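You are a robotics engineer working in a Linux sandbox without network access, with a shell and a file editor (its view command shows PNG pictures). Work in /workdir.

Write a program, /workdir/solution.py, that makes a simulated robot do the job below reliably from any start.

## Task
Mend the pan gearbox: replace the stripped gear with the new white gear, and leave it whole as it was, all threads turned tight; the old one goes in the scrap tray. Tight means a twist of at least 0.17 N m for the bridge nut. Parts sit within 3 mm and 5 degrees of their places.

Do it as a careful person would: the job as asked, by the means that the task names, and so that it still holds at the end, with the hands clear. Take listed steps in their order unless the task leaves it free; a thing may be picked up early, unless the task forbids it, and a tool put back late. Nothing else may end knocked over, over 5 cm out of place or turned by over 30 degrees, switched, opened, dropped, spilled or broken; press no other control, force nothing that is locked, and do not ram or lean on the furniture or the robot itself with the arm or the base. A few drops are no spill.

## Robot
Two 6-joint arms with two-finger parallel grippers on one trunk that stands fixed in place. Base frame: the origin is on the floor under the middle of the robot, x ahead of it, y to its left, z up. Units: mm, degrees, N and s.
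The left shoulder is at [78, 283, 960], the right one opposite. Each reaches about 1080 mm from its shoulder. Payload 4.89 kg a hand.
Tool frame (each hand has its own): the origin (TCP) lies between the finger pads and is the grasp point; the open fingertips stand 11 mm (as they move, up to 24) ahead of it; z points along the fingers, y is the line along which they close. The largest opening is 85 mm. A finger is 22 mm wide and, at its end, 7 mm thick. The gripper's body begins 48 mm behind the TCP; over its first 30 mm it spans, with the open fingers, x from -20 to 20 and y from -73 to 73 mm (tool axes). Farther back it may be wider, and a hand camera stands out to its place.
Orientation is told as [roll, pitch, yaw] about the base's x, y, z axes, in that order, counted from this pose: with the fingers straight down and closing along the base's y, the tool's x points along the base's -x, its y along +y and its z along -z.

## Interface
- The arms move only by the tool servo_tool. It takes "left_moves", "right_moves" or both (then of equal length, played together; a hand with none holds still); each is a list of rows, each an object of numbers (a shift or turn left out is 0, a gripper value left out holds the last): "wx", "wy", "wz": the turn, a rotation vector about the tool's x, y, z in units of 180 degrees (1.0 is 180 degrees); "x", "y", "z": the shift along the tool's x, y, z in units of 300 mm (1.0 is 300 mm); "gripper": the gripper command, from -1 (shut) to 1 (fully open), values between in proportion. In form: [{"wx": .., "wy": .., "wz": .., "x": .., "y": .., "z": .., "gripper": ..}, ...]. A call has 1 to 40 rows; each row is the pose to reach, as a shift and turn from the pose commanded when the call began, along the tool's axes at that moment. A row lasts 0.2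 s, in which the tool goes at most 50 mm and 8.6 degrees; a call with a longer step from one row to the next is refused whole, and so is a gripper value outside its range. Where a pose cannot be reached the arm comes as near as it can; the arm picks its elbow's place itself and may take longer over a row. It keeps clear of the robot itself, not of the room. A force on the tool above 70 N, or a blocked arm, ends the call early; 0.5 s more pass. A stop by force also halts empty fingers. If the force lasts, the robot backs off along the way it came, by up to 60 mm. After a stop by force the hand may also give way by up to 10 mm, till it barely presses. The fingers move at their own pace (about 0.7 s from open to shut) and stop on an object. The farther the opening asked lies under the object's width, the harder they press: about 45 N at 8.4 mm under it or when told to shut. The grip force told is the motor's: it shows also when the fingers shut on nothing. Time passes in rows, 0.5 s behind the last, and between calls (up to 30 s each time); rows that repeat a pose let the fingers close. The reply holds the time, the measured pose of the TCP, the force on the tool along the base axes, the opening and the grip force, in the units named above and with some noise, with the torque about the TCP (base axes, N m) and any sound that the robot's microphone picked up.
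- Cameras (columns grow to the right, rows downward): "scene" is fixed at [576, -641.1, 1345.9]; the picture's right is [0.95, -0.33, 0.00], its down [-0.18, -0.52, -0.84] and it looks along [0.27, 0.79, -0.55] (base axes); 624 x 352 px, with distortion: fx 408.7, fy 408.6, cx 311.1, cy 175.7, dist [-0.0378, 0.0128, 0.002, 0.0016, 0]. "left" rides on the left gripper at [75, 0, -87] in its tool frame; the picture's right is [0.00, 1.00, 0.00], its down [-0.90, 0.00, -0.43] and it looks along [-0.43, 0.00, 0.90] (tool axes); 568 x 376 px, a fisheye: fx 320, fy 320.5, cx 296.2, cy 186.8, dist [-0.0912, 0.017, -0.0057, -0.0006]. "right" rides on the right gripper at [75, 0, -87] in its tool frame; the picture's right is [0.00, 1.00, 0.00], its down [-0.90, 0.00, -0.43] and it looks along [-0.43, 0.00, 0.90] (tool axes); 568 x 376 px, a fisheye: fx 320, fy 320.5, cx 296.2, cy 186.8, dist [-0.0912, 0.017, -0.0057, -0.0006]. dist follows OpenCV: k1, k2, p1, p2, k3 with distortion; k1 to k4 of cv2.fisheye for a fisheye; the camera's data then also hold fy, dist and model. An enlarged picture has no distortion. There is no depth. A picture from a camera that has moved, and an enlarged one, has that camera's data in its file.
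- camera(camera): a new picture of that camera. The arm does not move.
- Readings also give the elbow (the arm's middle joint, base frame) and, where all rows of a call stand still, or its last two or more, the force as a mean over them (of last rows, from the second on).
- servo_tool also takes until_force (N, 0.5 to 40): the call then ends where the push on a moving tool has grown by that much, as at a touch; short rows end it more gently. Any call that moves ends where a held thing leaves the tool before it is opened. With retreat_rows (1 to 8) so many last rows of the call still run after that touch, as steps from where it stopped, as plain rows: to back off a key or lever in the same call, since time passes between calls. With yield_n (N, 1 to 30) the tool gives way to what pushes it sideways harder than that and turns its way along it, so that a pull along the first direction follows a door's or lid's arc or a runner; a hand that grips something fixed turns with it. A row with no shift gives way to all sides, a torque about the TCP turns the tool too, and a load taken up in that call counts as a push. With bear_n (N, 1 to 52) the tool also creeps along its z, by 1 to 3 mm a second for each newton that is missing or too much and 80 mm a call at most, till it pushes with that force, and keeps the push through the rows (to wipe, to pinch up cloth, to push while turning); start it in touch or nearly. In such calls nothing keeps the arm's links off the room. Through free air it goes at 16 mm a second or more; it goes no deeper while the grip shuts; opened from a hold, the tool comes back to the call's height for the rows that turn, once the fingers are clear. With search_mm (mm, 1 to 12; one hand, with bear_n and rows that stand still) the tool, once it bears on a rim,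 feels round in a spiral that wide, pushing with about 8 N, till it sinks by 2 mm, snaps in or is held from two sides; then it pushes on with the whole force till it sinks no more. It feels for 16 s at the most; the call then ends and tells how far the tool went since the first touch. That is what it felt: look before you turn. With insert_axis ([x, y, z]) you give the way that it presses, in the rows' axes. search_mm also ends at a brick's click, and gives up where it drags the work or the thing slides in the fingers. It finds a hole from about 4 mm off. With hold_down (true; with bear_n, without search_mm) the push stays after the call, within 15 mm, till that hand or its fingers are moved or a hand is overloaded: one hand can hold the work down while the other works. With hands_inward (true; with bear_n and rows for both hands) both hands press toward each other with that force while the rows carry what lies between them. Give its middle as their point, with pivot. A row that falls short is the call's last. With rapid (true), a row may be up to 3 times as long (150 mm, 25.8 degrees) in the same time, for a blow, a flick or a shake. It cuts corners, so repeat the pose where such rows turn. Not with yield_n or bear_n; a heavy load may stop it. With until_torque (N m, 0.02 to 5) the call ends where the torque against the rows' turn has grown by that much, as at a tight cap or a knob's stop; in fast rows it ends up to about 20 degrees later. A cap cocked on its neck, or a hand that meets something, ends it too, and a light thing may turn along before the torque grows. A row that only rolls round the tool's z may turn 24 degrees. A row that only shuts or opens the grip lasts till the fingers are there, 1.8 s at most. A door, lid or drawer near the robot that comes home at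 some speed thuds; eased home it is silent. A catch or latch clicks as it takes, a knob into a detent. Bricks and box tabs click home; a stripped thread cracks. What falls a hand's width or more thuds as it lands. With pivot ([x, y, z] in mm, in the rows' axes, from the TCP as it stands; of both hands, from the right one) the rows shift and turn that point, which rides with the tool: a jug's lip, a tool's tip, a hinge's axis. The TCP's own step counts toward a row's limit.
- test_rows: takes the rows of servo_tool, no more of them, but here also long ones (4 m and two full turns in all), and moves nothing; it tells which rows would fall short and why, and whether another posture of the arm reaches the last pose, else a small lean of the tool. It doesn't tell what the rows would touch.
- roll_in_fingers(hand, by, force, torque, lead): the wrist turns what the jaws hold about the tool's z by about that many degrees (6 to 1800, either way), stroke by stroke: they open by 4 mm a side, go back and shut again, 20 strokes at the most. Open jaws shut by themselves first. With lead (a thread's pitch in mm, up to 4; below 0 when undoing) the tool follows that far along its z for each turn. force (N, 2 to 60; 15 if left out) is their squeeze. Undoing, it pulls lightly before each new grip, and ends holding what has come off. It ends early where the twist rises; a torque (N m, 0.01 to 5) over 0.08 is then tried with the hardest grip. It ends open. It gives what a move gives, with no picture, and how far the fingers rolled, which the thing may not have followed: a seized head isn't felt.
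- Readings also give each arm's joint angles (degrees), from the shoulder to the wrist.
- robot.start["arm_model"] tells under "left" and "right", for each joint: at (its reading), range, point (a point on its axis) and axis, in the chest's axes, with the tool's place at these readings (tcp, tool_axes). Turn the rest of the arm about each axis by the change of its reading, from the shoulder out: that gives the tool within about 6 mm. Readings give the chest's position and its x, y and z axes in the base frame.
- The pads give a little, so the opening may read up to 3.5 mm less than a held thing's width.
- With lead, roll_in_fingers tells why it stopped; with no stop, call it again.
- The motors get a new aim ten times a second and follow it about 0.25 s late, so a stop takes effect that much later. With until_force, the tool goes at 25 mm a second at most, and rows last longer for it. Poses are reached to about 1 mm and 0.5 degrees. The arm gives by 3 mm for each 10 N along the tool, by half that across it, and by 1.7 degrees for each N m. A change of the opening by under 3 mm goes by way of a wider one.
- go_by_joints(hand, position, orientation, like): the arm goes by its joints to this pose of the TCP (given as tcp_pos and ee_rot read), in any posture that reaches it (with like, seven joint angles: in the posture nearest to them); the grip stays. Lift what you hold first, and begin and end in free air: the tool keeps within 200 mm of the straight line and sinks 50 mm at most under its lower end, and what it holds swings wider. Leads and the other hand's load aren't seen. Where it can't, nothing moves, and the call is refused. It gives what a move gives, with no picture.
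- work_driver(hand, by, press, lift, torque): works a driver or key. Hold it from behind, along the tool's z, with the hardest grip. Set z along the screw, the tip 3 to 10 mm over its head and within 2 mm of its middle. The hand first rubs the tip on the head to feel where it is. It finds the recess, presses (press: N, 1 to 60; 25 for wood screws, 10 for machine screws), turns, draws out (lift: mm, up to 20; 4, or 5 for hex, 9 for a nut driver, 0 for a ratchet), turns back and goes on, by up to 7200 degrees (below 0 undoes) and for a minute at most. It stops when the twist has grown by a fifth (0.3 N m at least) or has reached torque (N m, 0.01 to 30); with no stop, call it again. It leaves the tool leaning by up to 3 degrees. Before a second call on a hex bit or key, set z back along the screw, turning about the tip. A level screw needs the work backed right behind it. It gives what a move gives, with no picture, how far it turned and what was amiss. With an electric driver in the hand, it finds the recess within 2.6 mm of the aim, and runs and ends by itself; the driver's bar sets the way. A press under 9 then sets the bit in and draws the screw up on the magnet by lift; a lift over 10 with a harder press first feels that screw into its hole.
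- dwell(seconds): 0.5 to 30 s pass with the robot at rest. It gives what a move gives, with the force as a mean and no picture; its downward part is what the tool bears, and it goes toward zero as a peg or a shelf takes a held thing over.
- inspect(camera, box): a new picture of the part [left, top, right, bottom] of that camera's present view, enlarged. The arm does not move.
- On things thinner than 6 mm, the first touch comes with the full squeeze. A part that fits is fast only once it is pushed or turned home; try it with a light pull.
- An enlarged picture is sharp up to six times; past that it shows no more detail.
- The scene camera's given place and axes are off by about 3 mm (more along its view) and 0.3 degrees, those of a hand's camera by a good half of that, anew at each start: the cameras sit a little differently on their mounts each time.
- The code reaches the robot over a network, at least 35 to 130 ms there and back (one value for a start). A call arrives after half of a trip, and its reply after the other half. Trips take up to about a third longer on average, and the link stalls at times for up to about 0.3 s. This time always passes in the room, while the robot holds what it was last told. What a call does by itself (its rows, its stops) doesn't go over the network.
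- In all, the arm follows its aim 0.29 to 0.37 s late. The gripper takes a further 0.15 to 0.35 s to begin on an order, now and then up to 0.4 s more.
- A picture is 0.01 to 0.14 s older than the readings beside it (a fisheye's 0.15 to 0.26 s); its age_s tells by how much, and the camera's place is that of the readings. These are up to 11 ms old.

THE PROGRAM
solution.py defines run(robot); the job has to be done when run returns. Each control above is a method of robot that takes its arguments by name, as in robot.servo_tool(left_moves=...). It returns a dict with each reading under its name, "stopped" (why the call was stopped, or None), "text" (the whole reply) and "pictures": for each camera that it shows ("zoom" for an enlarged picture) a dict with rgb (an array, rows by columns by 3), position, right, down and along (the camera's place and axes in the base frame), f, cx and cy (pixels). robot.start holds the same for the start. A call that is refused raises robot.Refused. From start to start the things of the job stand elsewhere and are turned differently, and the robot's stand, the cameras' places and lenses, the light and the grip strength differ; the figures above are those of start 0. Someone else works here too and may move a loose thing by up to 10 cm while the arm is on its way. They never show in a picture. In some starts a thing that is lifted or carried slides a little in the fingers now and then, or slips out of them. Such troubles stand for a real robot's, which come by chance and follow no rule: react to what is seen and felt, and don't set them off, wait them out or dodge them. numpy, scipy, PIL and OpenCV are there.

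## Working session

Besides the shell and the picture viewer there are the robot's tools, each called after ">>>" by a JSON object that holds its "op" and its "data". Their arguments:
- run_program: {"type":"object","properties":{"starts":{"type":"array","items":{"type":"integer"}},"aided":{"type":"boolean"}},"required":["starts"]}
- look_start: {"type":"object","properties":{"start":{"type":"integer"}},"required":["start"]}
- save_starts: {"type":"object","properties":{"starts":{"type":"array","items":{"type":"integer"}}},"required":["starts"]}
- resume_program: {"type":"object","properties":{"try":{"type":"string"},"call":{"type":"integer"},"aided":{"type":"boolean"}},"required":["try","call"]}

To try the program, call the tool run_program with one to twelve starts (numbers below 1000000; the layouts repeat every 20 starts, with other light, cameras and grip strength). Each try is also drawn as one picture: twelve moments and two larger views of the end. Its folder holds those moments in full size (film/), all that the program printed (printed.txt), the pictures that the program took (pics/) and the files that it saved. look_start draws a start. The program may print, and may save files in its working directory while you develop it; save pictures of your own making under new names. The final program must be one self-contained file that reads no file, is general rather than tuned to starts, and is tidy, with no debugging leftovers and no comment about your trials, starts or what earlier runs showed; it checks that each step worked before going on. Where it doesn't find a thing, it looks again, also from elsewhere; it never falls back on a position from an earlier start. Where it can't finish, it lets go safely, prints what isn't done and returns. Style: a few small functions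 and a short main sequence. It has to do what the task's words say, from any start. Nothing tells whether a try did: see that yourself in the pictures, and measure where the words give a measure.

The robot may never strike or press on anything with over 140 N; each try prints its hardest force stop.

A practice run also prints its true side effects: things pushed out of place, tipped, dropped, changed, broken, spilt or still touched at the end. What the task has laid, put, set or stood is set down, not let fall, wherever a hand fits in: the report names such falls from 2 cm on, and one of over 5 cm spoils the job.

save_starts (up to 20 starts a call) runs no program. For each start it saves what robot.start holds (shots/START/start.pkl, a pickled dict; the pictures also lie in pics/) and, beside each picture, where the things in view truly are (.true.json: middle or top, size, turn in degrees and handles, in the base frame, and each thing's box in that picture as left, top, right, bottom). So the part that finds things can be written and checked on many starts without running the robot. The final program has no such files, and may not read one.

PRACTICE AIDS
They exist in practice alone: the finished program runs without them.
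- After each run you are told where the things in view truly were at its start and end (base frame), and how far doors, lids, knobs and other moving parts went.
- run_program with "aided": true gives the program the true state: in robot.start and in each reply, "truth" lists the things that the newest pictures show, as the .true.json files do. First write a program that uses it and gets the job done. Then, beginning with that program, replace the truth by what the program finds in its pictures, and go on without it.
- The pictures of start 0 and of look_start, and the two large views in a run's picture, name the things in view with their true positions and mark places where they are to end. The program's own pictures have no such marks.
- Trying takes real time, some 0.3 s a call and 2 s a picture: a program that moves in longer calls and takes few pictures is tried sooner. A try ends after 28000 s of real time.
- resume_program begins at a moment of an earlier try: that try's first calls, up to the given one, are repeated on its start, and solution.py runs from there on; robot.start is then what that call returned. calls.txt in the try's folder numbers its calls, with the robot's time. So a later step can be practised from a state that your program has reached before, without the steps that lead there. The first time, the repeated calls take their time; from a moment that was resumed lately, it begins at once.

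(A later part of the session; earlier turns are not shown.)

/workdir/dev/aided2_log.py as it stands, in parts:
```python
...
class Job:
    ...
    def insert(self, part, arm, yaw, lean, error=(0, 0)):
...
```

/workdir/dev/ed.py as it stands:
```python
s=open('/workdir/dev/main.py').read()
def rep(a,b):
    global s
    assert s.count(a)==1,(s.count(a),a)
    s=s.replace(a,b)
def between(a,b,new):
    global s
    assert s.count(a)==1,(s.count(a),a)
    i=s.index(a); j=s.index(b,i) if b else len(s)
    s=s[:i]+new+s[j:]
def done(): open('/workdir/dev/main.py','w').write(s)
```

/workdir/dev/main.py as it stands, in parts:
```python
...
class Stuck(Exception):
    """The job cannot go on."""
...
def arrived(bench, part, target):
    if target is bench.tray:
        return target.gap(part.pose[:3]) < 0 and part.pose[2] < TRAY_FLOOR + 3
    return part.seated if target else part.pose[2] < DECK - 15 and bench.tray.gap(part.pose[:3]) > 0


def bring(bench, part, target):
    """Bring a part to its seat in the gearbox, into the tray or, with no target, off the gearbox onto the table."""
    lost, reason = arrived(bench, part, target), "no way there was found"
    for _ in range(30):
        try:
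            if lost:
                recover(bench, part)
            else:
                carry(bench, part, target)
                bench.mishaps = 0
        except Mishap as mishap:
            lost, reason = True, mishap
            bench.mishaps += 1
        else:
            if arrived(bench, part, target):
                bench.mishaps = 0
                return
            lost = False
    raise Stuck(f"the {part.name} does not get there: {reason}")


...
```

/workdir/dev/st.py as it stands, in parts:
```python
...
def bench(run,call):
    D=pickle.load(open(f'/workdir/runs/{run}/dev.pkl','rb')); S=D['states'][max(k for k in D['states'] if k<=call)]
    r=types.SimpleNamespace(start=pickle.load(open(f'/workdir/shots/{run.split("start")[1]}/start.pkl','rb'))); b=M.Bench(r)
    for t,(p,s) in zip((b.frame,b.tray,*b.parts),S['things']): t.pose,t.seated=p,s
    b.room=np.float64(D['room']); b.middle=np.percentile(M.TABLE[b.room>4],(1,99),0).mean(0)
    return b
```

>>> {"op": "run_program", "data": {"starts": [200,201,202,203,204,205,206,207,208,209,210,211]}}

```text
start 200: the program ran to its end; ended at 880 s after 467 calls; force stops 0; side effects: none; picture: runs/030_start200/film.png
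truly, at the start (base frame, mm): gearbox frame middle [824.0, 29.0, 800.0], turned -62.0 degrees; white gear middle [786.0, -183.0, 758.0], turned -17.0 degrees; black gear middle [822.0, 31.0, 824.0], turned -62.0 degrees; output gear middle [838.0, 1.0, 838.0], turned -62.0 degrees; gearbox bridge middle [824.0, 29.0, 842.0], turned -62.0 degrees; bridge nut middle [784.0, 104.0, 851.0], turned -62.0 degrees; bridge nut middle [863.0, -47.0, 851.0], turned -62.0 degrees; turntable hub middle [838.0, 1.0, 853.0], turned -62.0 degrees; stripped gear middle [807.0, 61.0, 815.0], turned -62.0 degrees; scrap top [865.0, 303.0, 753.0], turned -92.0 degrees; scrap tray middle [865.0, 303.0, 759.0], turned -92.0 degrees
truly, at the end (base frame, mm): gearbox frame middle [824.0, 29.0, 800.0], turned -62.0 degrees; white gear middle [806.0, 61.0, 815.0], turned -62.0 degrees; black gear middle [822.0, 31.0, 824.0], turned -63.0 degrees; output gear middle [838.0, 2.0, 838.0], turned -62.0 degrees; gearbox bridge middle [824.0, 28.0, 842.0], turned -62.0 degrees; bridge nut middle [784.0, 104.0, 851.0], turned -49.0 degrees; bridge nut middle [863.0, -46.0, 851.0], turned -36.0 degrees; turntable hub middle [838.0, 2.0, 853.0], turned -18.0 degrees; stripped gear middle [865.0, 303.0, 762.0], turned -30.0 degrees; scrap top [865.0, 303.0, 753.0], turned -92.0 degrees

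start 201: the program ran to its end; ended at 885 s after 503 calls; force stops 0; side effects: none; picture: runs/030_start201/film.png
truly, at the start (base frame, mm): gearbox frame middle [859.0, 157.0, 800.0], turned -89.0 degrees; white gear middle [918.0, -85.0, 758.0], turned 97.0 degrees; black gear middle [859.0, 160.0, 824.0], turned -89.0 degrees; output gear middle [859.0, 126.0, 838.0], turned -89.0 degrees; gearbox bridge middle [859.0, 157.0, 842.0], turned -89.0 degrees; bridge nut middle [857.0, 242.0, 851.0], turned -89.0 degrees; bridge nut middle [860.0, 72.0, 851.0], turned -89.0 degrees; turntable hub middle [859.0, 126.0, 853.0], turned -89.0 degrees; stripped gear middle [858.0, 193.0, 815.0], turned -89.0 degrees; scrap top [836.0, 363.0, 753.0], turned -80.0 degrees; scrap tray middle [836.0, 363.0, 759.0], turned -80.0 degrees
truly, at the end (base frame, mm): gearbox frame middle [859.0, 157.0, 800.0], turned -89.0 degrees; white gear middle [859.0, 194.0, 815.0], turned 31.0 degrees; spacer collar middle [858.0, 193.0, 831.0], turned -86.0 degrees; black gear middle [859.0, 160.0, 824.0], turned -90.0 degrees; output gear middle [859.0, 126.0, 838.0], turned -89.0 degrees; gearbox bridge middle [859.0, 158.0, 842.0], turned -89.0 degrees; bridge nut middle [858.0, 242.0, 851.0], turned -34.0 degrees; bridge nut middle [860.0, 72.0, 851.0], turned -79.0 degrees; turntable hub middle [859.0, 126.0, 853.0], turned -89.0 degrees; stripped gear middle [837.0, 364.0, 762.0], turned -31.0 degrees; scrap top [836.0, 363.0, 753.0], turned -80.0 degrees; gearbox project board middle [802.0, 184.0, 748.0], turned -96.0 degrees

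start 202: the program ran to its end; ended at 1214 s after 680 calls; force stops 0; side effects: none; picture: runs/030_start202/film.png
truly, at the start (base frame, mm): gearbox frame middle [849.0, -95.0, 800.0], turned -129.0 degrees; white gear middle [928.0, -284.0, 758.0], turned -6.0 degrees; spacer collar middle [872.0, -67.0, 831.0], turned -129.0 degrees; black gear middle [851.0, -93.0, 824.0], turned -129.0 degrees; output gear middle [830.0, -119.0, 838.0], turned -129.0 degrees; gearbox bridge middle [849.0, -95.0, 842.0], turned -129.0 degrees; bridge nut middle [903.0, -29.0, 851.0], turned -129.0 degrees; bridge nut middle [796.0, -161.0, 851.0], turned -129.0 degrees; turntable hub middle [830.0, -119.0, 853.0], turned -129.0 degrees; stripped gear middle [872.0, -67.0, 815.0], turned -129.0 degrees; scrap top [806.0, 129.0, 753.0], turned 148.0 degrees; scrap tray middle [806.0, 129.0, 759.0], turned 148.0 degrees; gearbox project board middle [826.0, -43.0, 748.0], turned -92.0 degrees
truly, at the end (base frame, mm): gearbox frame middle [849.0, -94.0, 800.0], turned -129.0 degrees; white gear middle [872.0, -66.0, 815.0], turned -9.0 degrees; black gear middle [851.0, -92.0, 824.0], turned -128.0 degrees; output gear middle [829.0, -118.0, 838.0], turned 111.0 degrees; gearbox bridge middle [849.0, -94.0, 842.0], turned -129.0 degrees; bridge nut middle [902.0, -28.0, 851.0], turned -136.0 degrees; bridge nut middle [796.0, -161.0, 851.0], turned -84.0 degrees; turntable hub middle [829.0, -118.0, 853.0], turned -129.0 degrees; stripped gear middle [804.0, 128.0, 762.0], turned -150.0 degrees; scrap top [806.0, 129.0, 753.0], turned 148.0 degrees

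start 203: the program ran to its end; ended at 922 s after 494 calls; force stops 0; side effects: none; picture: runs/030_start203/film.png
truly, at the start (base frame, mm): gearbox frame middle [825.0, 43.0, 800.0], turned -108.0 degrees; white gear middle [859.0, -145.0, 758.0], turned -82.0 degrees; black gear middle [826.0, 46.0, 824.0], turned -108.0 degrees; output gear middle [815.0, 14.0, 838.0], turned -108.0 degrees; gearbox bridge middle [825.0, 43.0, 842.0], turned -108.0 degrees; bridge nut middle [852.0, 124.0, 851.0], turned -108.0 degrees; bridge nut middle [798.0, -37.0, 851.0], turned -108.0 degrees; turntable hub middle [815.0, 14.0, 853.0], turned -108.0 degrees; stripped gear middle [837.0, 78.0, 815.0], turned -108.0 degrees; scrap top [846.0, 257.0, 753.0], turned -90.0 degrees; scrap tray middle [846.0, 257.0, 759.0], turned -90.0 degrees; gearbox project board middle [779.0, 2.0, 748.0], turned -90.0 degrees
truly, at the end (base frame, mm): gearbox frame middle [825.0, 44.0, 800.0], turned -108.0 degrees; white gear middle [836.0, 78.0, 815.0], turned -48.0 degrees; black gear middle [826.0, 46.0, 824.0], turned -108.0 degrees; output gear middle [815.0, 15.0, 838.0], turned -108.0 degrees; gearbox bridge middle [824.0, 44.0, 842.0], turned -108.0 degrees; bridge nut middle [852.0, 124.0, 851.0], turned -53.0 degrees; bridge nut middle [798.0, -37.0, 851.0], turned -142.0 degrees; turntable hub middle [815.0, 15.0, 853.0], turned -108.0 degrees; stripped gear middle [846.0, 259.0, 762.0], turned -149.0 degrees; scrap top [846.0, 257.0, 753.0], turned -90.0 degrees

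start 204: the program ran to its end; ended at 1206 s after 622 calls; force stops 0; side effects: none; picture: runs/030_start204/film.png
truly, at the start (base frame, mm): gearbox frame middle [893.0, -181.0, 800.0], turned -108.0 degrees; white gear middle [873.0, -6.0, 758.0], turned -177.0 degrees; black gear middle [894.0, -178.0, 824.0], turned -108.0 degrees; output gear middle [883.0, -210.0, 838.0], turned -108.0 degrees; gearbox bridge middle [893.0, -181.0, 842.0], turned -108.0 degrees; bridge nut middle [920.0, -100.0, 851.0], turned -108.0 degrees; bridge nut middle [866.0, -262.0, 851.0], turned -108.0 degrees; turntable hub middle [883.0, -210.0, 853.0], turned -108.0 degrees; stripped gear middle [904.0, -146.0, 815.0], turned -108.0 degrees; scrap top [1018.0, 138.0, 753.0], turned -93.0 degrees
truly, at the end (base frame, mm): gearbox frame middle [892.0, -181.0, 800.0], turned -108.0 degrees; white gear middle [903.0, -147.0, 815.0], turned -108.0 degrees; black gear middle [892.0, -179.0, 824.0], turned -108.0 degrees; output gear middle [882.0, -211.0, 838.0], turned -109.0 degrees; gearbox bridge middle [892.0, -181.0, 842.0], turned -108.0 degrees; bridge nut middle [918.0, -100.0, 851.0], turned 12.0 degrees; bridge nut middle [865.0, -262.0, 851.0], turned -144.0 degrees; turntable hub middle [882.0, -211.0, 853.0], turned -108.0 degrees; stripped gear middle [1018.0, 138.0, 762.0], turned -135.0 degrees; scrap top [1019.0, 138.0, 753.0], turned -93.0 degrees

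start 205: the program ran to its end; ended at 947 s after 514 calls; force stops 0; side effects: none; picture: runs/030_start205/film.png
truly, at the start (base frame, mm): gearbox frame middle [876.0, 164.0, 800.0], turned -97.0 degrees; white gear middle [900.0, -69.0, 758.0], turned -95.0 degrees; black gear middle [876.0, 167.0, 824.0], turned -97.0 degrees; output gear middle [872.0, 134.0, 838.0], turned -97.0 degrees; gearbox bridge middle [876.0, 164.0, 842.0], turned -97.0 degrees; bridge nut middle [885.0, 249.0, 851.0], turned -97.0 degrees; bridge nut middle [866.0, 80.0, 851.0], turned -97.0 degrees; turntable hub middle [872.0, 134.0, 853.0], turned -97.0 degrees; stripped gear middle [880.0, 201.0, 815.0], turned -97.0 degrees; scrap top [924.0, 363.0, 753.0], turned -95.0 degrees
truly, at the end (base frame, mm): gearbox frame middle [875.0, 165.0, 800.0], turned -97.0 degrees; white gear middle [880.0, 201.0, 815.0], turned -38.0 degrees; spacer collar middle [880.0, 201.0, 831.0], turned -82.0 degrees; black gear middle [876.0, 168.0, 824.0], turned -97.0 degrees; output gear middle [872.0, 135.0, 838.0], turned -97.0 degrees; gearbox bridge middle [876.0, 165.0, 842.0], turned -97.0 degrees; bridge nut middle [885.0, 249.0, 851.0], turned -94.0 degrees; bridge nut middle [866.0, 81.0, 851.0], turned -85.0 degrees; turntable hub middle [872.0, 135.0, 853.0], turned -96.0 degrees; stripped gear middle [924.0, 364.0, 762.0], turned -150.0 degrees; scrap top [924.0, 363.0, 753.0], turned -95.0 degrees

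start 206: the program ran to its end; ended at 865 s after 458 calls; force stops 0; side effects: none; picture: runs/030_start206/film.png
truly, at the start (base frame, mm): gearbox frame middle [799.0, 46.0, 800.0], turned -56.0 degrees; white gear middle [818.0, -253.0, 758.0], turned 69.0 degrees; black gear middle [797.0, 48.0, 824.0], turned -56.0 degrees; output gear middle [817.0, 21.0, 838.0], turned -56.0 degrees; gearbox bridge middle [799.0, 46.0, 842.0], turned -56.0 degrees; bridge nut middle [751.0, 116.0, 851.0], turned -56.0 degrees; bridge nut middle [847.0, -24.0, 851.0], turned -56.0 degrees; turntable hub middle [817.0, 21.0, 853.0], turned -56.0 degrees; stripped gear middle [778.0, 76.0, 815.0], turned -56.0 degrees; scrap top [848.0, 260.0, 753.0], turned -92.0 degrees; gearbox project board middle [774.0, 8.0, 748.0], turned -92.0 degrees
truly, at the end (base frame, mm): gearbox frame middle [798.0, 46.0, 800.0], turned -56.0 degrees; white gear middle [778.0, 76.0, 815.0], turned 58.0 degrees; spacer collar middle [778.0, 76.0, 831.0], turned -54.0 degrees; black gear middle [797.0, 49.0, 824.0], turned -56.0 degrees; output gear middle [816.0, 21.0, 838.0], turned -56.0 degrees; gearbox bridge middle [799.0, 47.0, 842.0], turned -55.0 degrees; bridge nut middle [750.0, 117.0, 851.0], turned 130.0 degrees; bridge nut middle [847.0, -24.0, 851.0], turned -62.0 degrees; turntable hub middle [816.0, 21.0, 853.0], turned -55.0 degrees; stripped gear middle [847.0, 261.0, 762.0], turned -34.0 degrees; scrap top [848.0, 260.0, 753.0], turned -92.0 degrees

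start 207: the program ran to its end; ended at 942 s after 516 calls; force stops 0; side effects: none; picture: runs/030_start207/film.png
truly, at the start (base frame, mm): gearbox frame middle [828.0, -63.0, 800.0], turned -59.0 degrees; white gear middle [861.0, -300.0, 758.0], turned 54.0 degrees; black gear middle [826.0, -61.0, 824.0], turned -59.0 degrees; output gear middle [843.0, -90.0, 838.0], turned -59.0 degrees; gearbox bridge middle [828.0, -63.0, 842.0], turned -59.0 degrees; bridge nut middle [784.0, 10.0, 851.0], turned -59.0 degrees; bridge nut middle [871.0, -136.0, 851.0], turned -59.0 degrees; turntable hub middle [843.0, -90.0, 853.0], turned -59.0 degrees; stripped gear middle [809.0, -32.0, 815.0], turned -59.0 degrees; scrap top [827.0, 130.0, 753.0], turned -162.0 degrees; scrap tray middle [827.0, 130.0, 759.0], turned -162.0 degrees; gearbox project board middle [836.0, -30.0, 748.0], turned -89.0 degrees
truly, at the end (base frame, mm): gearbox frame middle [828.0, -63.0, 800.0], turned -59.0 degrees; white gear middle [809.0, -31.0, 815.0], turned -2.0 degrees; spacer collar middle [809.0, -31.0, 831.0], turned -57.0 degrees; black gear middle [826.0, -60.0, 824.0], turned -59.0 degrees; output gear middle [844.0, -90.0, 838.0], turned 7.0 degrees; gearbox bridge middle [827.0, -63.0, 842.0], turned -59.0 degrees; bridge nut middle [784.0, 10.0, 851.0], turned -72.0 degrees; bridge nut middle [871.0, -136.0, 851.0], turned -25.0 degrees; turntable hub middle [844.0, -90.0, 853.0], turned -59.0 degrees; stripped gear middle [827.0, 130.0, 762.0], turned -31.0 degrees; scrap top [827.0, 130.0, 753.0], turned -162.0 degrees

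start 208: the program ran to its end; ended at 1080 s after 559 calls; force stops 0; side effects: none; picture: runs/030_start208/film.png
truly, at the start (base frame, mm): gearbox frame middle [848.0, -98.0, 800.0], turned -99.0 degrees; white gear middle [961.0, -289.0, 758.0], turned 34.0 degrees; black gear middle [849.0, -95.0, 824.0], turned -99.0 degrees; output gear middle [844.0, -128.0, 838.0], turned -99.0 degrees; gearbox bridge middle [848.0, -98.0, 842.0], turned -99.0 degrees; bridge nut middle [861.0, -14.0, 851.0], turned -99.0 degrees; bridge nut middle [836.0, -182.0, 851.0], turned -99.0 degrees; turntable hub middle [844.0, -128.0, 853.0], turned -99.0 degrees; stripped gear middle [854.0, -62.0, 815.0], turned -99.0 degrees; scrap top [859.0, 127.0, 753.0], turned -40.0 degrees
truly, at the end (base frame, mm): gearbox frame middle [849.0, -97.0, 800.0], turned -99.0 degrees; white gear middle [854.0, -61.0, 815.0], turned 82.0 degrees; black gear middle [849.0, -94.0, 824.0], turned -98.0 degrees; output gear middle [844.0, -127.0, 838.0], turned -103.0 degrees; gearbox bridge middle [848.0, -97.0, 842.0], turned -99.0 degrees; bridge nut middle [861.0, -13.0, 851.0], turned -103.0 degrees; bridge nut middle [836.0, -181.0, 851.0], turned -29.0 degrees; turntable hub middle [844.0, -127.0, 853.0], turned -102.0 degrees; stripped gear middle [859.0, 127.0, 762.0], turned -119.0 degrees; scrap top [859.0, 127.0, 753.0], turned -40.0 degrees

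start 209: the program ran to its end; ended at 897 s after 480 calls; force stops 0; side effects: none; picture: runs/030_start209/film.png
truly, at the start (base frame, mm): gearbox frame middle [861.0, 21.0, 800.0], turned -87.0 degrees; white gear middle [922.0, -137.0, 758.0], turned 76.0 degrees; black gear middle [861.0, 24.0, 824.0], turned -87.0 degrees; output gear middle [862.0, -10.0, 838.0], turned -87.0 degrees; gearbox bridge middle [861.0, 21.0, 842.0], turned -87.0 degrees; bridge nut middle [857.0, 106.0, 851.0], turned -87.0 degrees; bridge nut middle [865.0, -64.0, 851.0], turned -87.0 degrees; turntable hub middle [862.0, -10.0, 853.0], turned -87.0 degrees; stripped gear middle [859.0, 57.0, 815.0], turned -87.0 degrees; scrap top [879.0, 301.0, 753.0], turned -92.0 degrees; gearbox project board middle [805.0, 48.0, 748.0], turned -92.0 degrees
truly, at the end (base frame, mm): gearbox frame middle [861.0, 22.0, 800.0], turned -87.0 degrees; white gear middle [859.0, 58.0, 815.0], turned 153.0 degrees; black gear middle [861.0, 24.0, 824.0], turned -87.0 degrees; output gear middle [862.0, -10.0, 838.0], turned -87.0 degrees; gearbox bridge middle [861.0, 22.0, 842.0], turned -87.0 degrees; bridge nut middle [857.0, 106.0, 851.0], turned -79.0 degrees; bridge nut middle [865.0, -63.0, 851.0], turned -63.0 degrees; turntable hub middle [862.0, -10.0, 853.0], turned -88.0 degrees; stripped gear middle [880.0, 302.0, 762.0], turned -31.0 degrees; scrap top [879.0, 301.0, 753.0], turned -92.0 degrees

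start 210: the program ran to its end; ended at 848 s after 479 calls; force stops 0; side effects: none; picture: runs/030_start210/film.png
truly, at the start (base frame, mm): gearbox frame middle [829.0, 75.0, 800.0], turned -99.0 degrees; white gear middle [901.0, -225.0, 758.0], turned -95.0 degrees; black gear middle [830.0, 77.0, 824.0], turned -99.0 degrees; output gear middle [824.0, 44.0, 838.0], turned -99.0 degrees; gearbox bridge middle [829.0, 75.0, 842.0], turned -99.0 degrees; bridge nut middle [843.0, 158.0, 851.0], turned -99.0 degrees; bridge nut middle [816.0, -9.0, 851.0], turned -99.0 degrees; turntable hub middle [824.0, 44.0, 853.0], turned -99.0 degrees; stripped gear middle [835.0, 111.0, 815.0], turned -99.0 degrees; scrap top [888.0, 289.0, 753.0], turned -91.0 degrees; scrap tray middle [888.0, 289.0, 759.0], turned -91.0 degrees
truly, at the end (base frame, mm): gearbox frame middle [830.0, 75.0, 800.0], turned -99.0 degrees; white gear middle [835.0, 111.0, 815.0], turned -39.0 degrees; black gear middle [830.0, 77.0, 824.0], turned -100.0 degrees; output gear middle [824.0, 44.0, 838.0], turned -96.0 degrees; gearbox bridge middle [829.0, 76.0, 842.0], turned -99.0 degrees; bridge nut middle [843.0, 159.0, 851.0], turned -43.0 degrees; bridge nut middle [816.0, -9.0, 851.0], turned -151.0 degrees; turntable hub middle [824.0, 44.0, 853.0], turned -96.0 degrees; stripped gear middle [888.0, 290.0, 762.0], turned -150.0 degrees; scrap top [888.0, 289.0, 753.0], turned -91.0 degrees

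start 211: the program ran to its end; ended at 856 s after 498 calls; force stops 0; side effects: none; picture: runs/030_start211/film.png
truly, at the start (base frame, mm): gearbox frame middle [834.0, -73.0, 800.0], turned -74.0 degrees; white gear middle [879.0, -305.0, 758.0], turned 139.0 degrees; spacer collar middle [824.0, -37.0, 831.0], turned -74.0 degrees; black gear middle [833.0, -70.0, 824.0], turned -74.0 degrees; output gear middle [842.0, -102.0, 838.0], turned -74.0 degrees; gearbox bridge middle [834.0, -73.0, 842.0], turned -74.0 degrees; bridge nut middle [811.0, 9.0, 851.0], turned -74.0 degrees; bridge nut middle [857.0, -154.0, 851.0], turned -74.0 degrees; turntable hub middle [842.0, -102.0, 853.0], turned -74.0 degrees; stripped gear middle [824.0, -37.0, 815.0], turned -74.0 degrees; scrap top [809.0, 133.0, 753.0], turned 101.0 degrees; scrap tray middle [809.0, 133.0, 759.0], turned 101.0 degrees; blue wiping cloth middle [975.0, -538.0, 754.0], its own corners [[1101.0, -649.0, 741.0], [1103.0, -458.0, 741.0], [851.0, -447.0, 741.0], [845.0, -606.0, 741.0]], 45% lying open
truly, at the end (base frame, mm): gearbox frame middle [834.0, -72.0, 800.0], turned -74.0 degrees; white gear middle [824.0, -37.0, 815.0], turned 105.0 degrees; spacer collar middle [824.0, -37.0, 831.0], turned -76.0 degrees; black gear middle [833.0, -69.0, 824.0], turned -74.0 degrees; output gear middle [842.0, -101.0, 838.0], turned -75.0 degrees; gearbox bridge middle [833.0, -72.0, 842.0], turned -75.0 degrees; bridge nut middle [811.0, 10.0, 851.0], turned -94.0 degrees; bridge nut middle [857.0, -154.0, 851.0], turned -23.0 degrees; turntable hub middle [842.0, -101.0, 853.0], turned -76.0 degrees; stripped gear middle [808.0, 134.0, 762.0], turned -30.0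 degrees; scrap top [809.0, 133.0, 753.0], turned 101.0 degrees
```

```bash
cd /workdir; for d in runs/030_start*; do echo "$d printed: $(cat $d/printed.txt | wc -c)"; done; ls runs/030_start202; head -c 1500 runs/030_start202/calls.txt; ls runs/030_start202/film
```

```text
runs/030_start200 printed: 0
runs/030_start201 printed: 0
runs/030_start202 printed: 0
runs/030_start203 printed: 0
runs/030_start204 printed: 0
runs/030_start205 printed: 0
runs/030_start206 printed: 0
runs/030_start207 printed: 0
runs/030_start208 printed: 0
runs/030_start209 printed: 0
runs/030_start210 printed: 0
runs/030_start211 printed: 0
calls.txt
film
film.png
pics
printed.txt
solution.py
1 1.6 s servo_tool
2 1.7 s camera
3 2.4 s camera
4 4.5 s servo_tool
5 4.5 s camera
6 5.1 s camera
7 10.2 s servo_tool
8 12.3 s servo_tool
9 12.3 s inspect
10 14.4 s servo_tool
11 14.4 s inspect
12 28.9 s servo_tool
13 28.9 s inspect
14 31.0 s servo_tool
15 31.0 s inspect
16 40.9 s servo_tool
17 40.9 s inspect
18 43.0 s servo_tool
19 43.0 s inspect
20 60.5 s servo_tool
21 61.9 s servo_tool
22 62.0 s inspect
23 63.5 s servo_tool
24 64.6 s servo_tool
25 66.4 s servo_tool
26 67.5 s servo_tool
27 68.5 s servo_tool
28 69.6 s servo_tool
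29 70.6 s servo_tool
30 71.7 s servo_tool
31 72.7 s servo_tool
32 74.1 s servo_tool
33 75.4 s servo_tool
34 76.2 s servo_tool
35 77.9 s servo_tool
36 79.1 s servo_tool
37 81.6 s servo_tool
38 82.9 s servo_tool
39 84.1 s servo_tool
40 84.2 s inspect
41 86.8 s servo_tool
42 88.2 s servo_tool
43 89.7 s servo_tool
44 89.7 s inspect
45 91.3 s servo_tool
46 92.4 s servo_tool
47 93.4 s servo_tool
48 95.3 s servo_tool
49 96.3 s servo_tool
50 97.3 s servo_tool
51 98.8 s servo_tool
52 100.0 s servo_tool
53 102.1 s servo_tool
54 103.5 s servo_tool
55 107.0 s servo_tool
56 108.2 s servo_tool
57 111.7 s servo_tool
58 113.1 s servo_tool
59 116.6 s servo_tool
60 118.2 s servo_tool
61 121.7 s servo_tool
62 123.1 s servo_tool
63 126.7 s servo_tool
64 128.4 s servo_tool
65 131.8 s servo_tool
66 133.1 s servo_tool
67 136.5 s servo_tool
68 137.8 s servo_tool
69 141.3 s servo_tool
70 142.8 s servo_tool
71 146.2 s servo_tool
72 147.9 s servo_tool
73 151.5 s servo_tool
74 00_0s.png
01_66s.png
02_102s.png
03_152s.png
04_222s.png
05_312s.png
06_388s.png
07_532s.png
08_730s.png
09_899s.png
10_1051s.png
11_1214s.png
```

View /workdir/runs/030_start202/film.png

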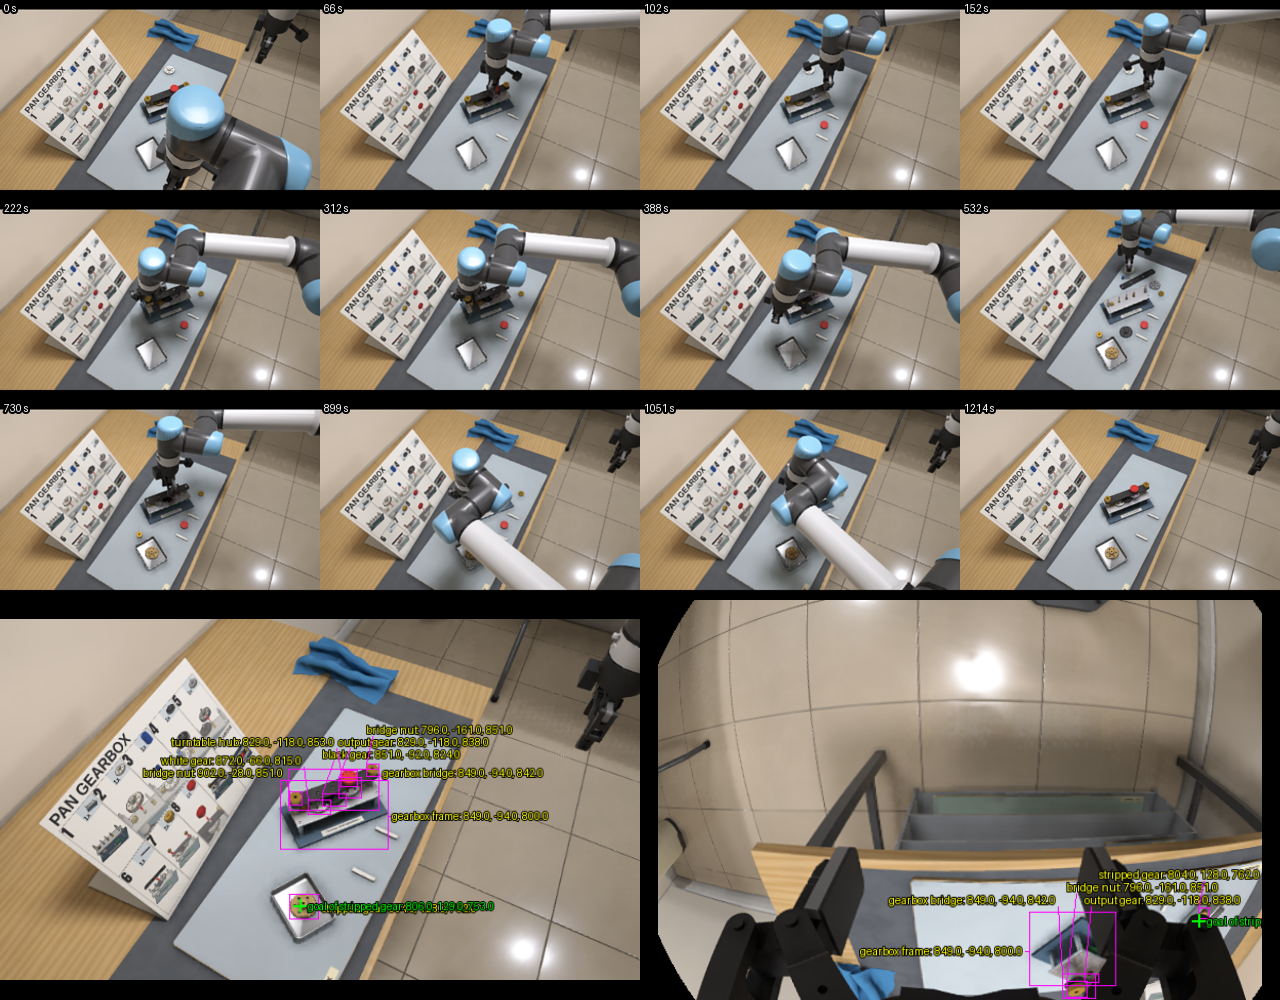

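```bash
cd /workdir; ls runs/030_start200/pics | grep png | tr '\n' ' '; echo; ls runs/030_start204/pics | grep png | tr '\n' ' '; cat dev/crop.py | head -30
```

```text
000_left.png 000_right.png 000_scene.png 002_left.png 003_left.png 006_right.png 007_right.png 011_zoom.png 014_zoom.png 017_zoom.png 019_zoom.png 023_zoom.png 025_zoom.png 030_zoom.png 045_zoom.png 050_zoom.png 100_zoom.png 106_zoom.png 158_zoom.png 163_zoom.png 176_zoom.png 180_zoom.png 192_zoom.png 197_zoom.png 208_zoom.png 213_zoom.png 225_zoom.png 229_zoom.png 237_left.png 243_zoom.png 248_zoom.png 259_right.png 268_zoom.png 272_zoom.png 280_right.png 287_zoom.png 290_zoom.png 292_zoom.png 297_zoom.png 306_left.png 312_zoom.png 317_zoom.png 324_left.png 333_zoom.png 338_zoom.png 346_left.png 354_zoom.png 358_zoom.png 366_left.png 414_zoom.png 419_zoom.png 428_right.png 489_zoom.png 493_zoom.png 505_right.png 510_zoom.png 514_zoom.png 516_zoom.png 
000_left.png 000_right.png 000_scene.png 002_left.png 003_left.png 006_right.png 007_right.png 011_zoom.png 013_zoom.png 017_zoom.png 020_zoom.png 023_zoom.png 025_zoom.png 030_zoom.png 047_zoom.png 052_zoom.png 108_zoom.png 113_zoom.png 277_zoom.png 284_zoom.png 295_zoom.png 300_zoom.png 312_zoom.png 316_zoom.png 330_zoom.png 334_zoom.png 347_zoom.png 351_zoom.png 364_zoom.png 369_zoom.png 380_left.png 386_zoom.png 391_zoom.png 401_right.png 403_zoom.png 405_zoom.png 413_zoom.png 417_zoom.png 425_right.png 433_zoom.png 437_zoom.png 446_right.png 453_zoom.png 457_zoom.png 466_right.png 472_zoom.png 476_zoom.png 486_right.png 492_zoom.png 496_zoom.png 504_right.png 592_zoom.png 596_zoom.png 605_right.png 654_zoom.png 658_zoom.png 666_right.png 671_zoom.png 675_zoom.png 677_zoom.png import sys; sys.path.insert(0,'/workdir/dev')
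from ds import *
ims=[]
for a in sys.argv[3:]:
    s,n,name,half=a.split(','); P={p['n']:p for p in pics(f'runs/{sys.argv[1]}_start{s}')}; p=rgb(P[int(n)])
    T=[t for t in p['truth'] if name in t['name']]; t=min(T,key=lambda t:norm(project(p,np.array(t['centre']))-284)); c=np.array(t['centre'])
    q=project(p,c); k=float(half)*p['f']/norm(c-p['position'])/140
    ims.append(cv2.warpAffine(p['rgb'],np.array([[k,0,q[0]-140*k],[0,k,q[1]-140*k]]),(280,280),flags=cv2.INTER_LINEAR|cv2.WARP_INVERSE_MAP))
sheet(ims,int(sys.argv[2]))
```

```bash
cd /workdir; cat > dev/collar.py <<'EOF'
import sys,glob,cv2,numpy as np,os
ims=[]
for d in sorted(glob.glob(f'/workdir/runs/{sys.argv[1]}_start*')):
    P=sorted(p for p in glob.glob(d+'/pics/*.png'))
    P=[p for p in P if int(os.path.basename(p).split('_')[0])>12]
    P.sort(key=lambda p:int(os.path.basename(p).split('_')[0]))
    full=[i for i,p in enumerate(P) if 'zoom' not in p]
    print(d[-3:],len(full),len(P))
    a=cv2.resize(cv2.imread(P[full[-7]+1]),(213,213)); b=cv2.resize(cv2.imread(P[full[-6]+1]),(213,213))
    cv2.putText(a,d[-3:],(4,18),0,0.6,(0,255,255),2)
    ims.append(np.hstack([a,b]))
while len(ims)%3: ims.append(0*ims[0])
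cv2.imwrite('/tmp/m.png',np.vstack([np.hstack(ims[i:i+3]) for i in range(0,len(ims),3)]))
EOF
python dev/collar.py 030
```

```text
200 9 50
201 9 50
202 9 54
203 9 48
204 9 52
205 9 50
206 9 50
207 9 57
208 9 66
209 9 50
210 9 48
211 9 48
```

View /tmp/m.png

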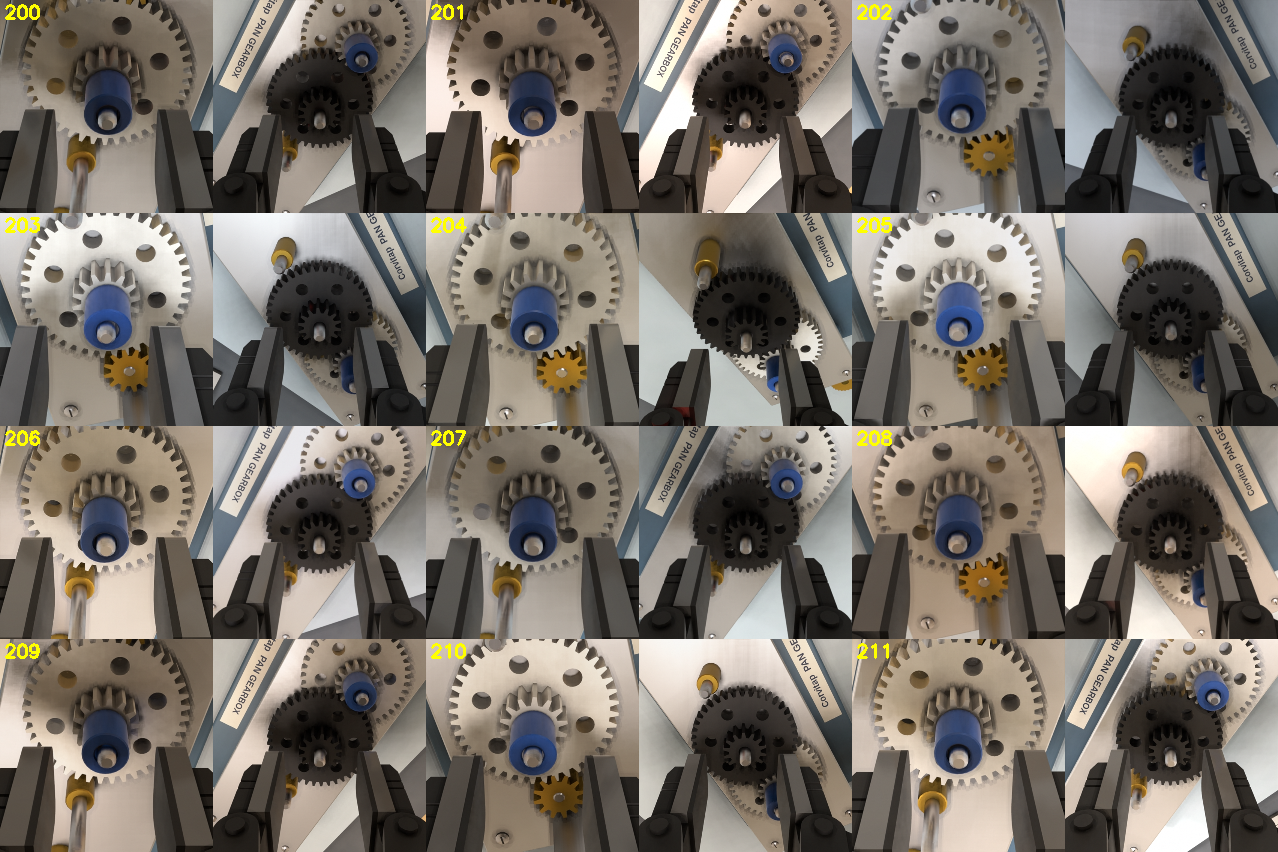

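```bash
cd /workdir; cat > /tmp/e2.py <<'EOF'
import sys; sys.path.insert(0,'/workdir/dev')
from ed import *
rep('''    lost, reason = arrived(bench, part, target), "no way there was found"
''','''    lost = arrived(bench, part, target)  # a part that should be there already is only looked at
''')
rep('''            lost, reason = True, mishap
            bench.mishaps += 1
''','''            print(f"Trouble with the {part.name}: {mishap}.")
            lost, bench.mishaps = True, bench.mishaps + 1
''')
rep('''    raise Stuck(f"the {part.name} does not get there: {reason}")
''','''    raise Stuck(f"the {part.name} does not get there")
''')
done()
EOF
python /tmp/e2.py && awk 'length>120' dev/main.py; cp dev/main.py solution.py; cp dev/main.py dev/main_031.py; grep -n -A22 "^def bring" solution.py; (cd /tmp; python -c "import runpy; runpy.run_path('/workdir/solution.py')")
```

```text
1019:def bring(bench, part, target):
1020-    """Bring a part to its seat in the gearbox, into the tray or, with no target, off the gearbox onto the table."""
1021-    lost = arrived(bench, part, target)  # a part that should be there already is only looked at
1022-    for _ in range(30):
1023-        try:
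1024-            if lost:
1025-                recover(bench, part)
1026-            else:
1027-                carry(bench, part, target)
1028-                bench.mishaps = 0
1029-        except Mishap as mishap:
1030-            print(f"Trouble with the {part.name}: {mishap}.")
1031-            lost, bench.mishaps = True, bench.mishaps + 1
1032-        else:
1033-            if arrived(bench, part, target):
1034-                bench.mishaps = 0
1035-                return
1036-            lost = False
1037-    raise Stuck(f"the {part.name} does not get there")
1038-
1039-
1040-def withdraw(bench, part):
1041-    """Set the part down if it is still held, on a free spot or else right below, and take the hands clear."""
```

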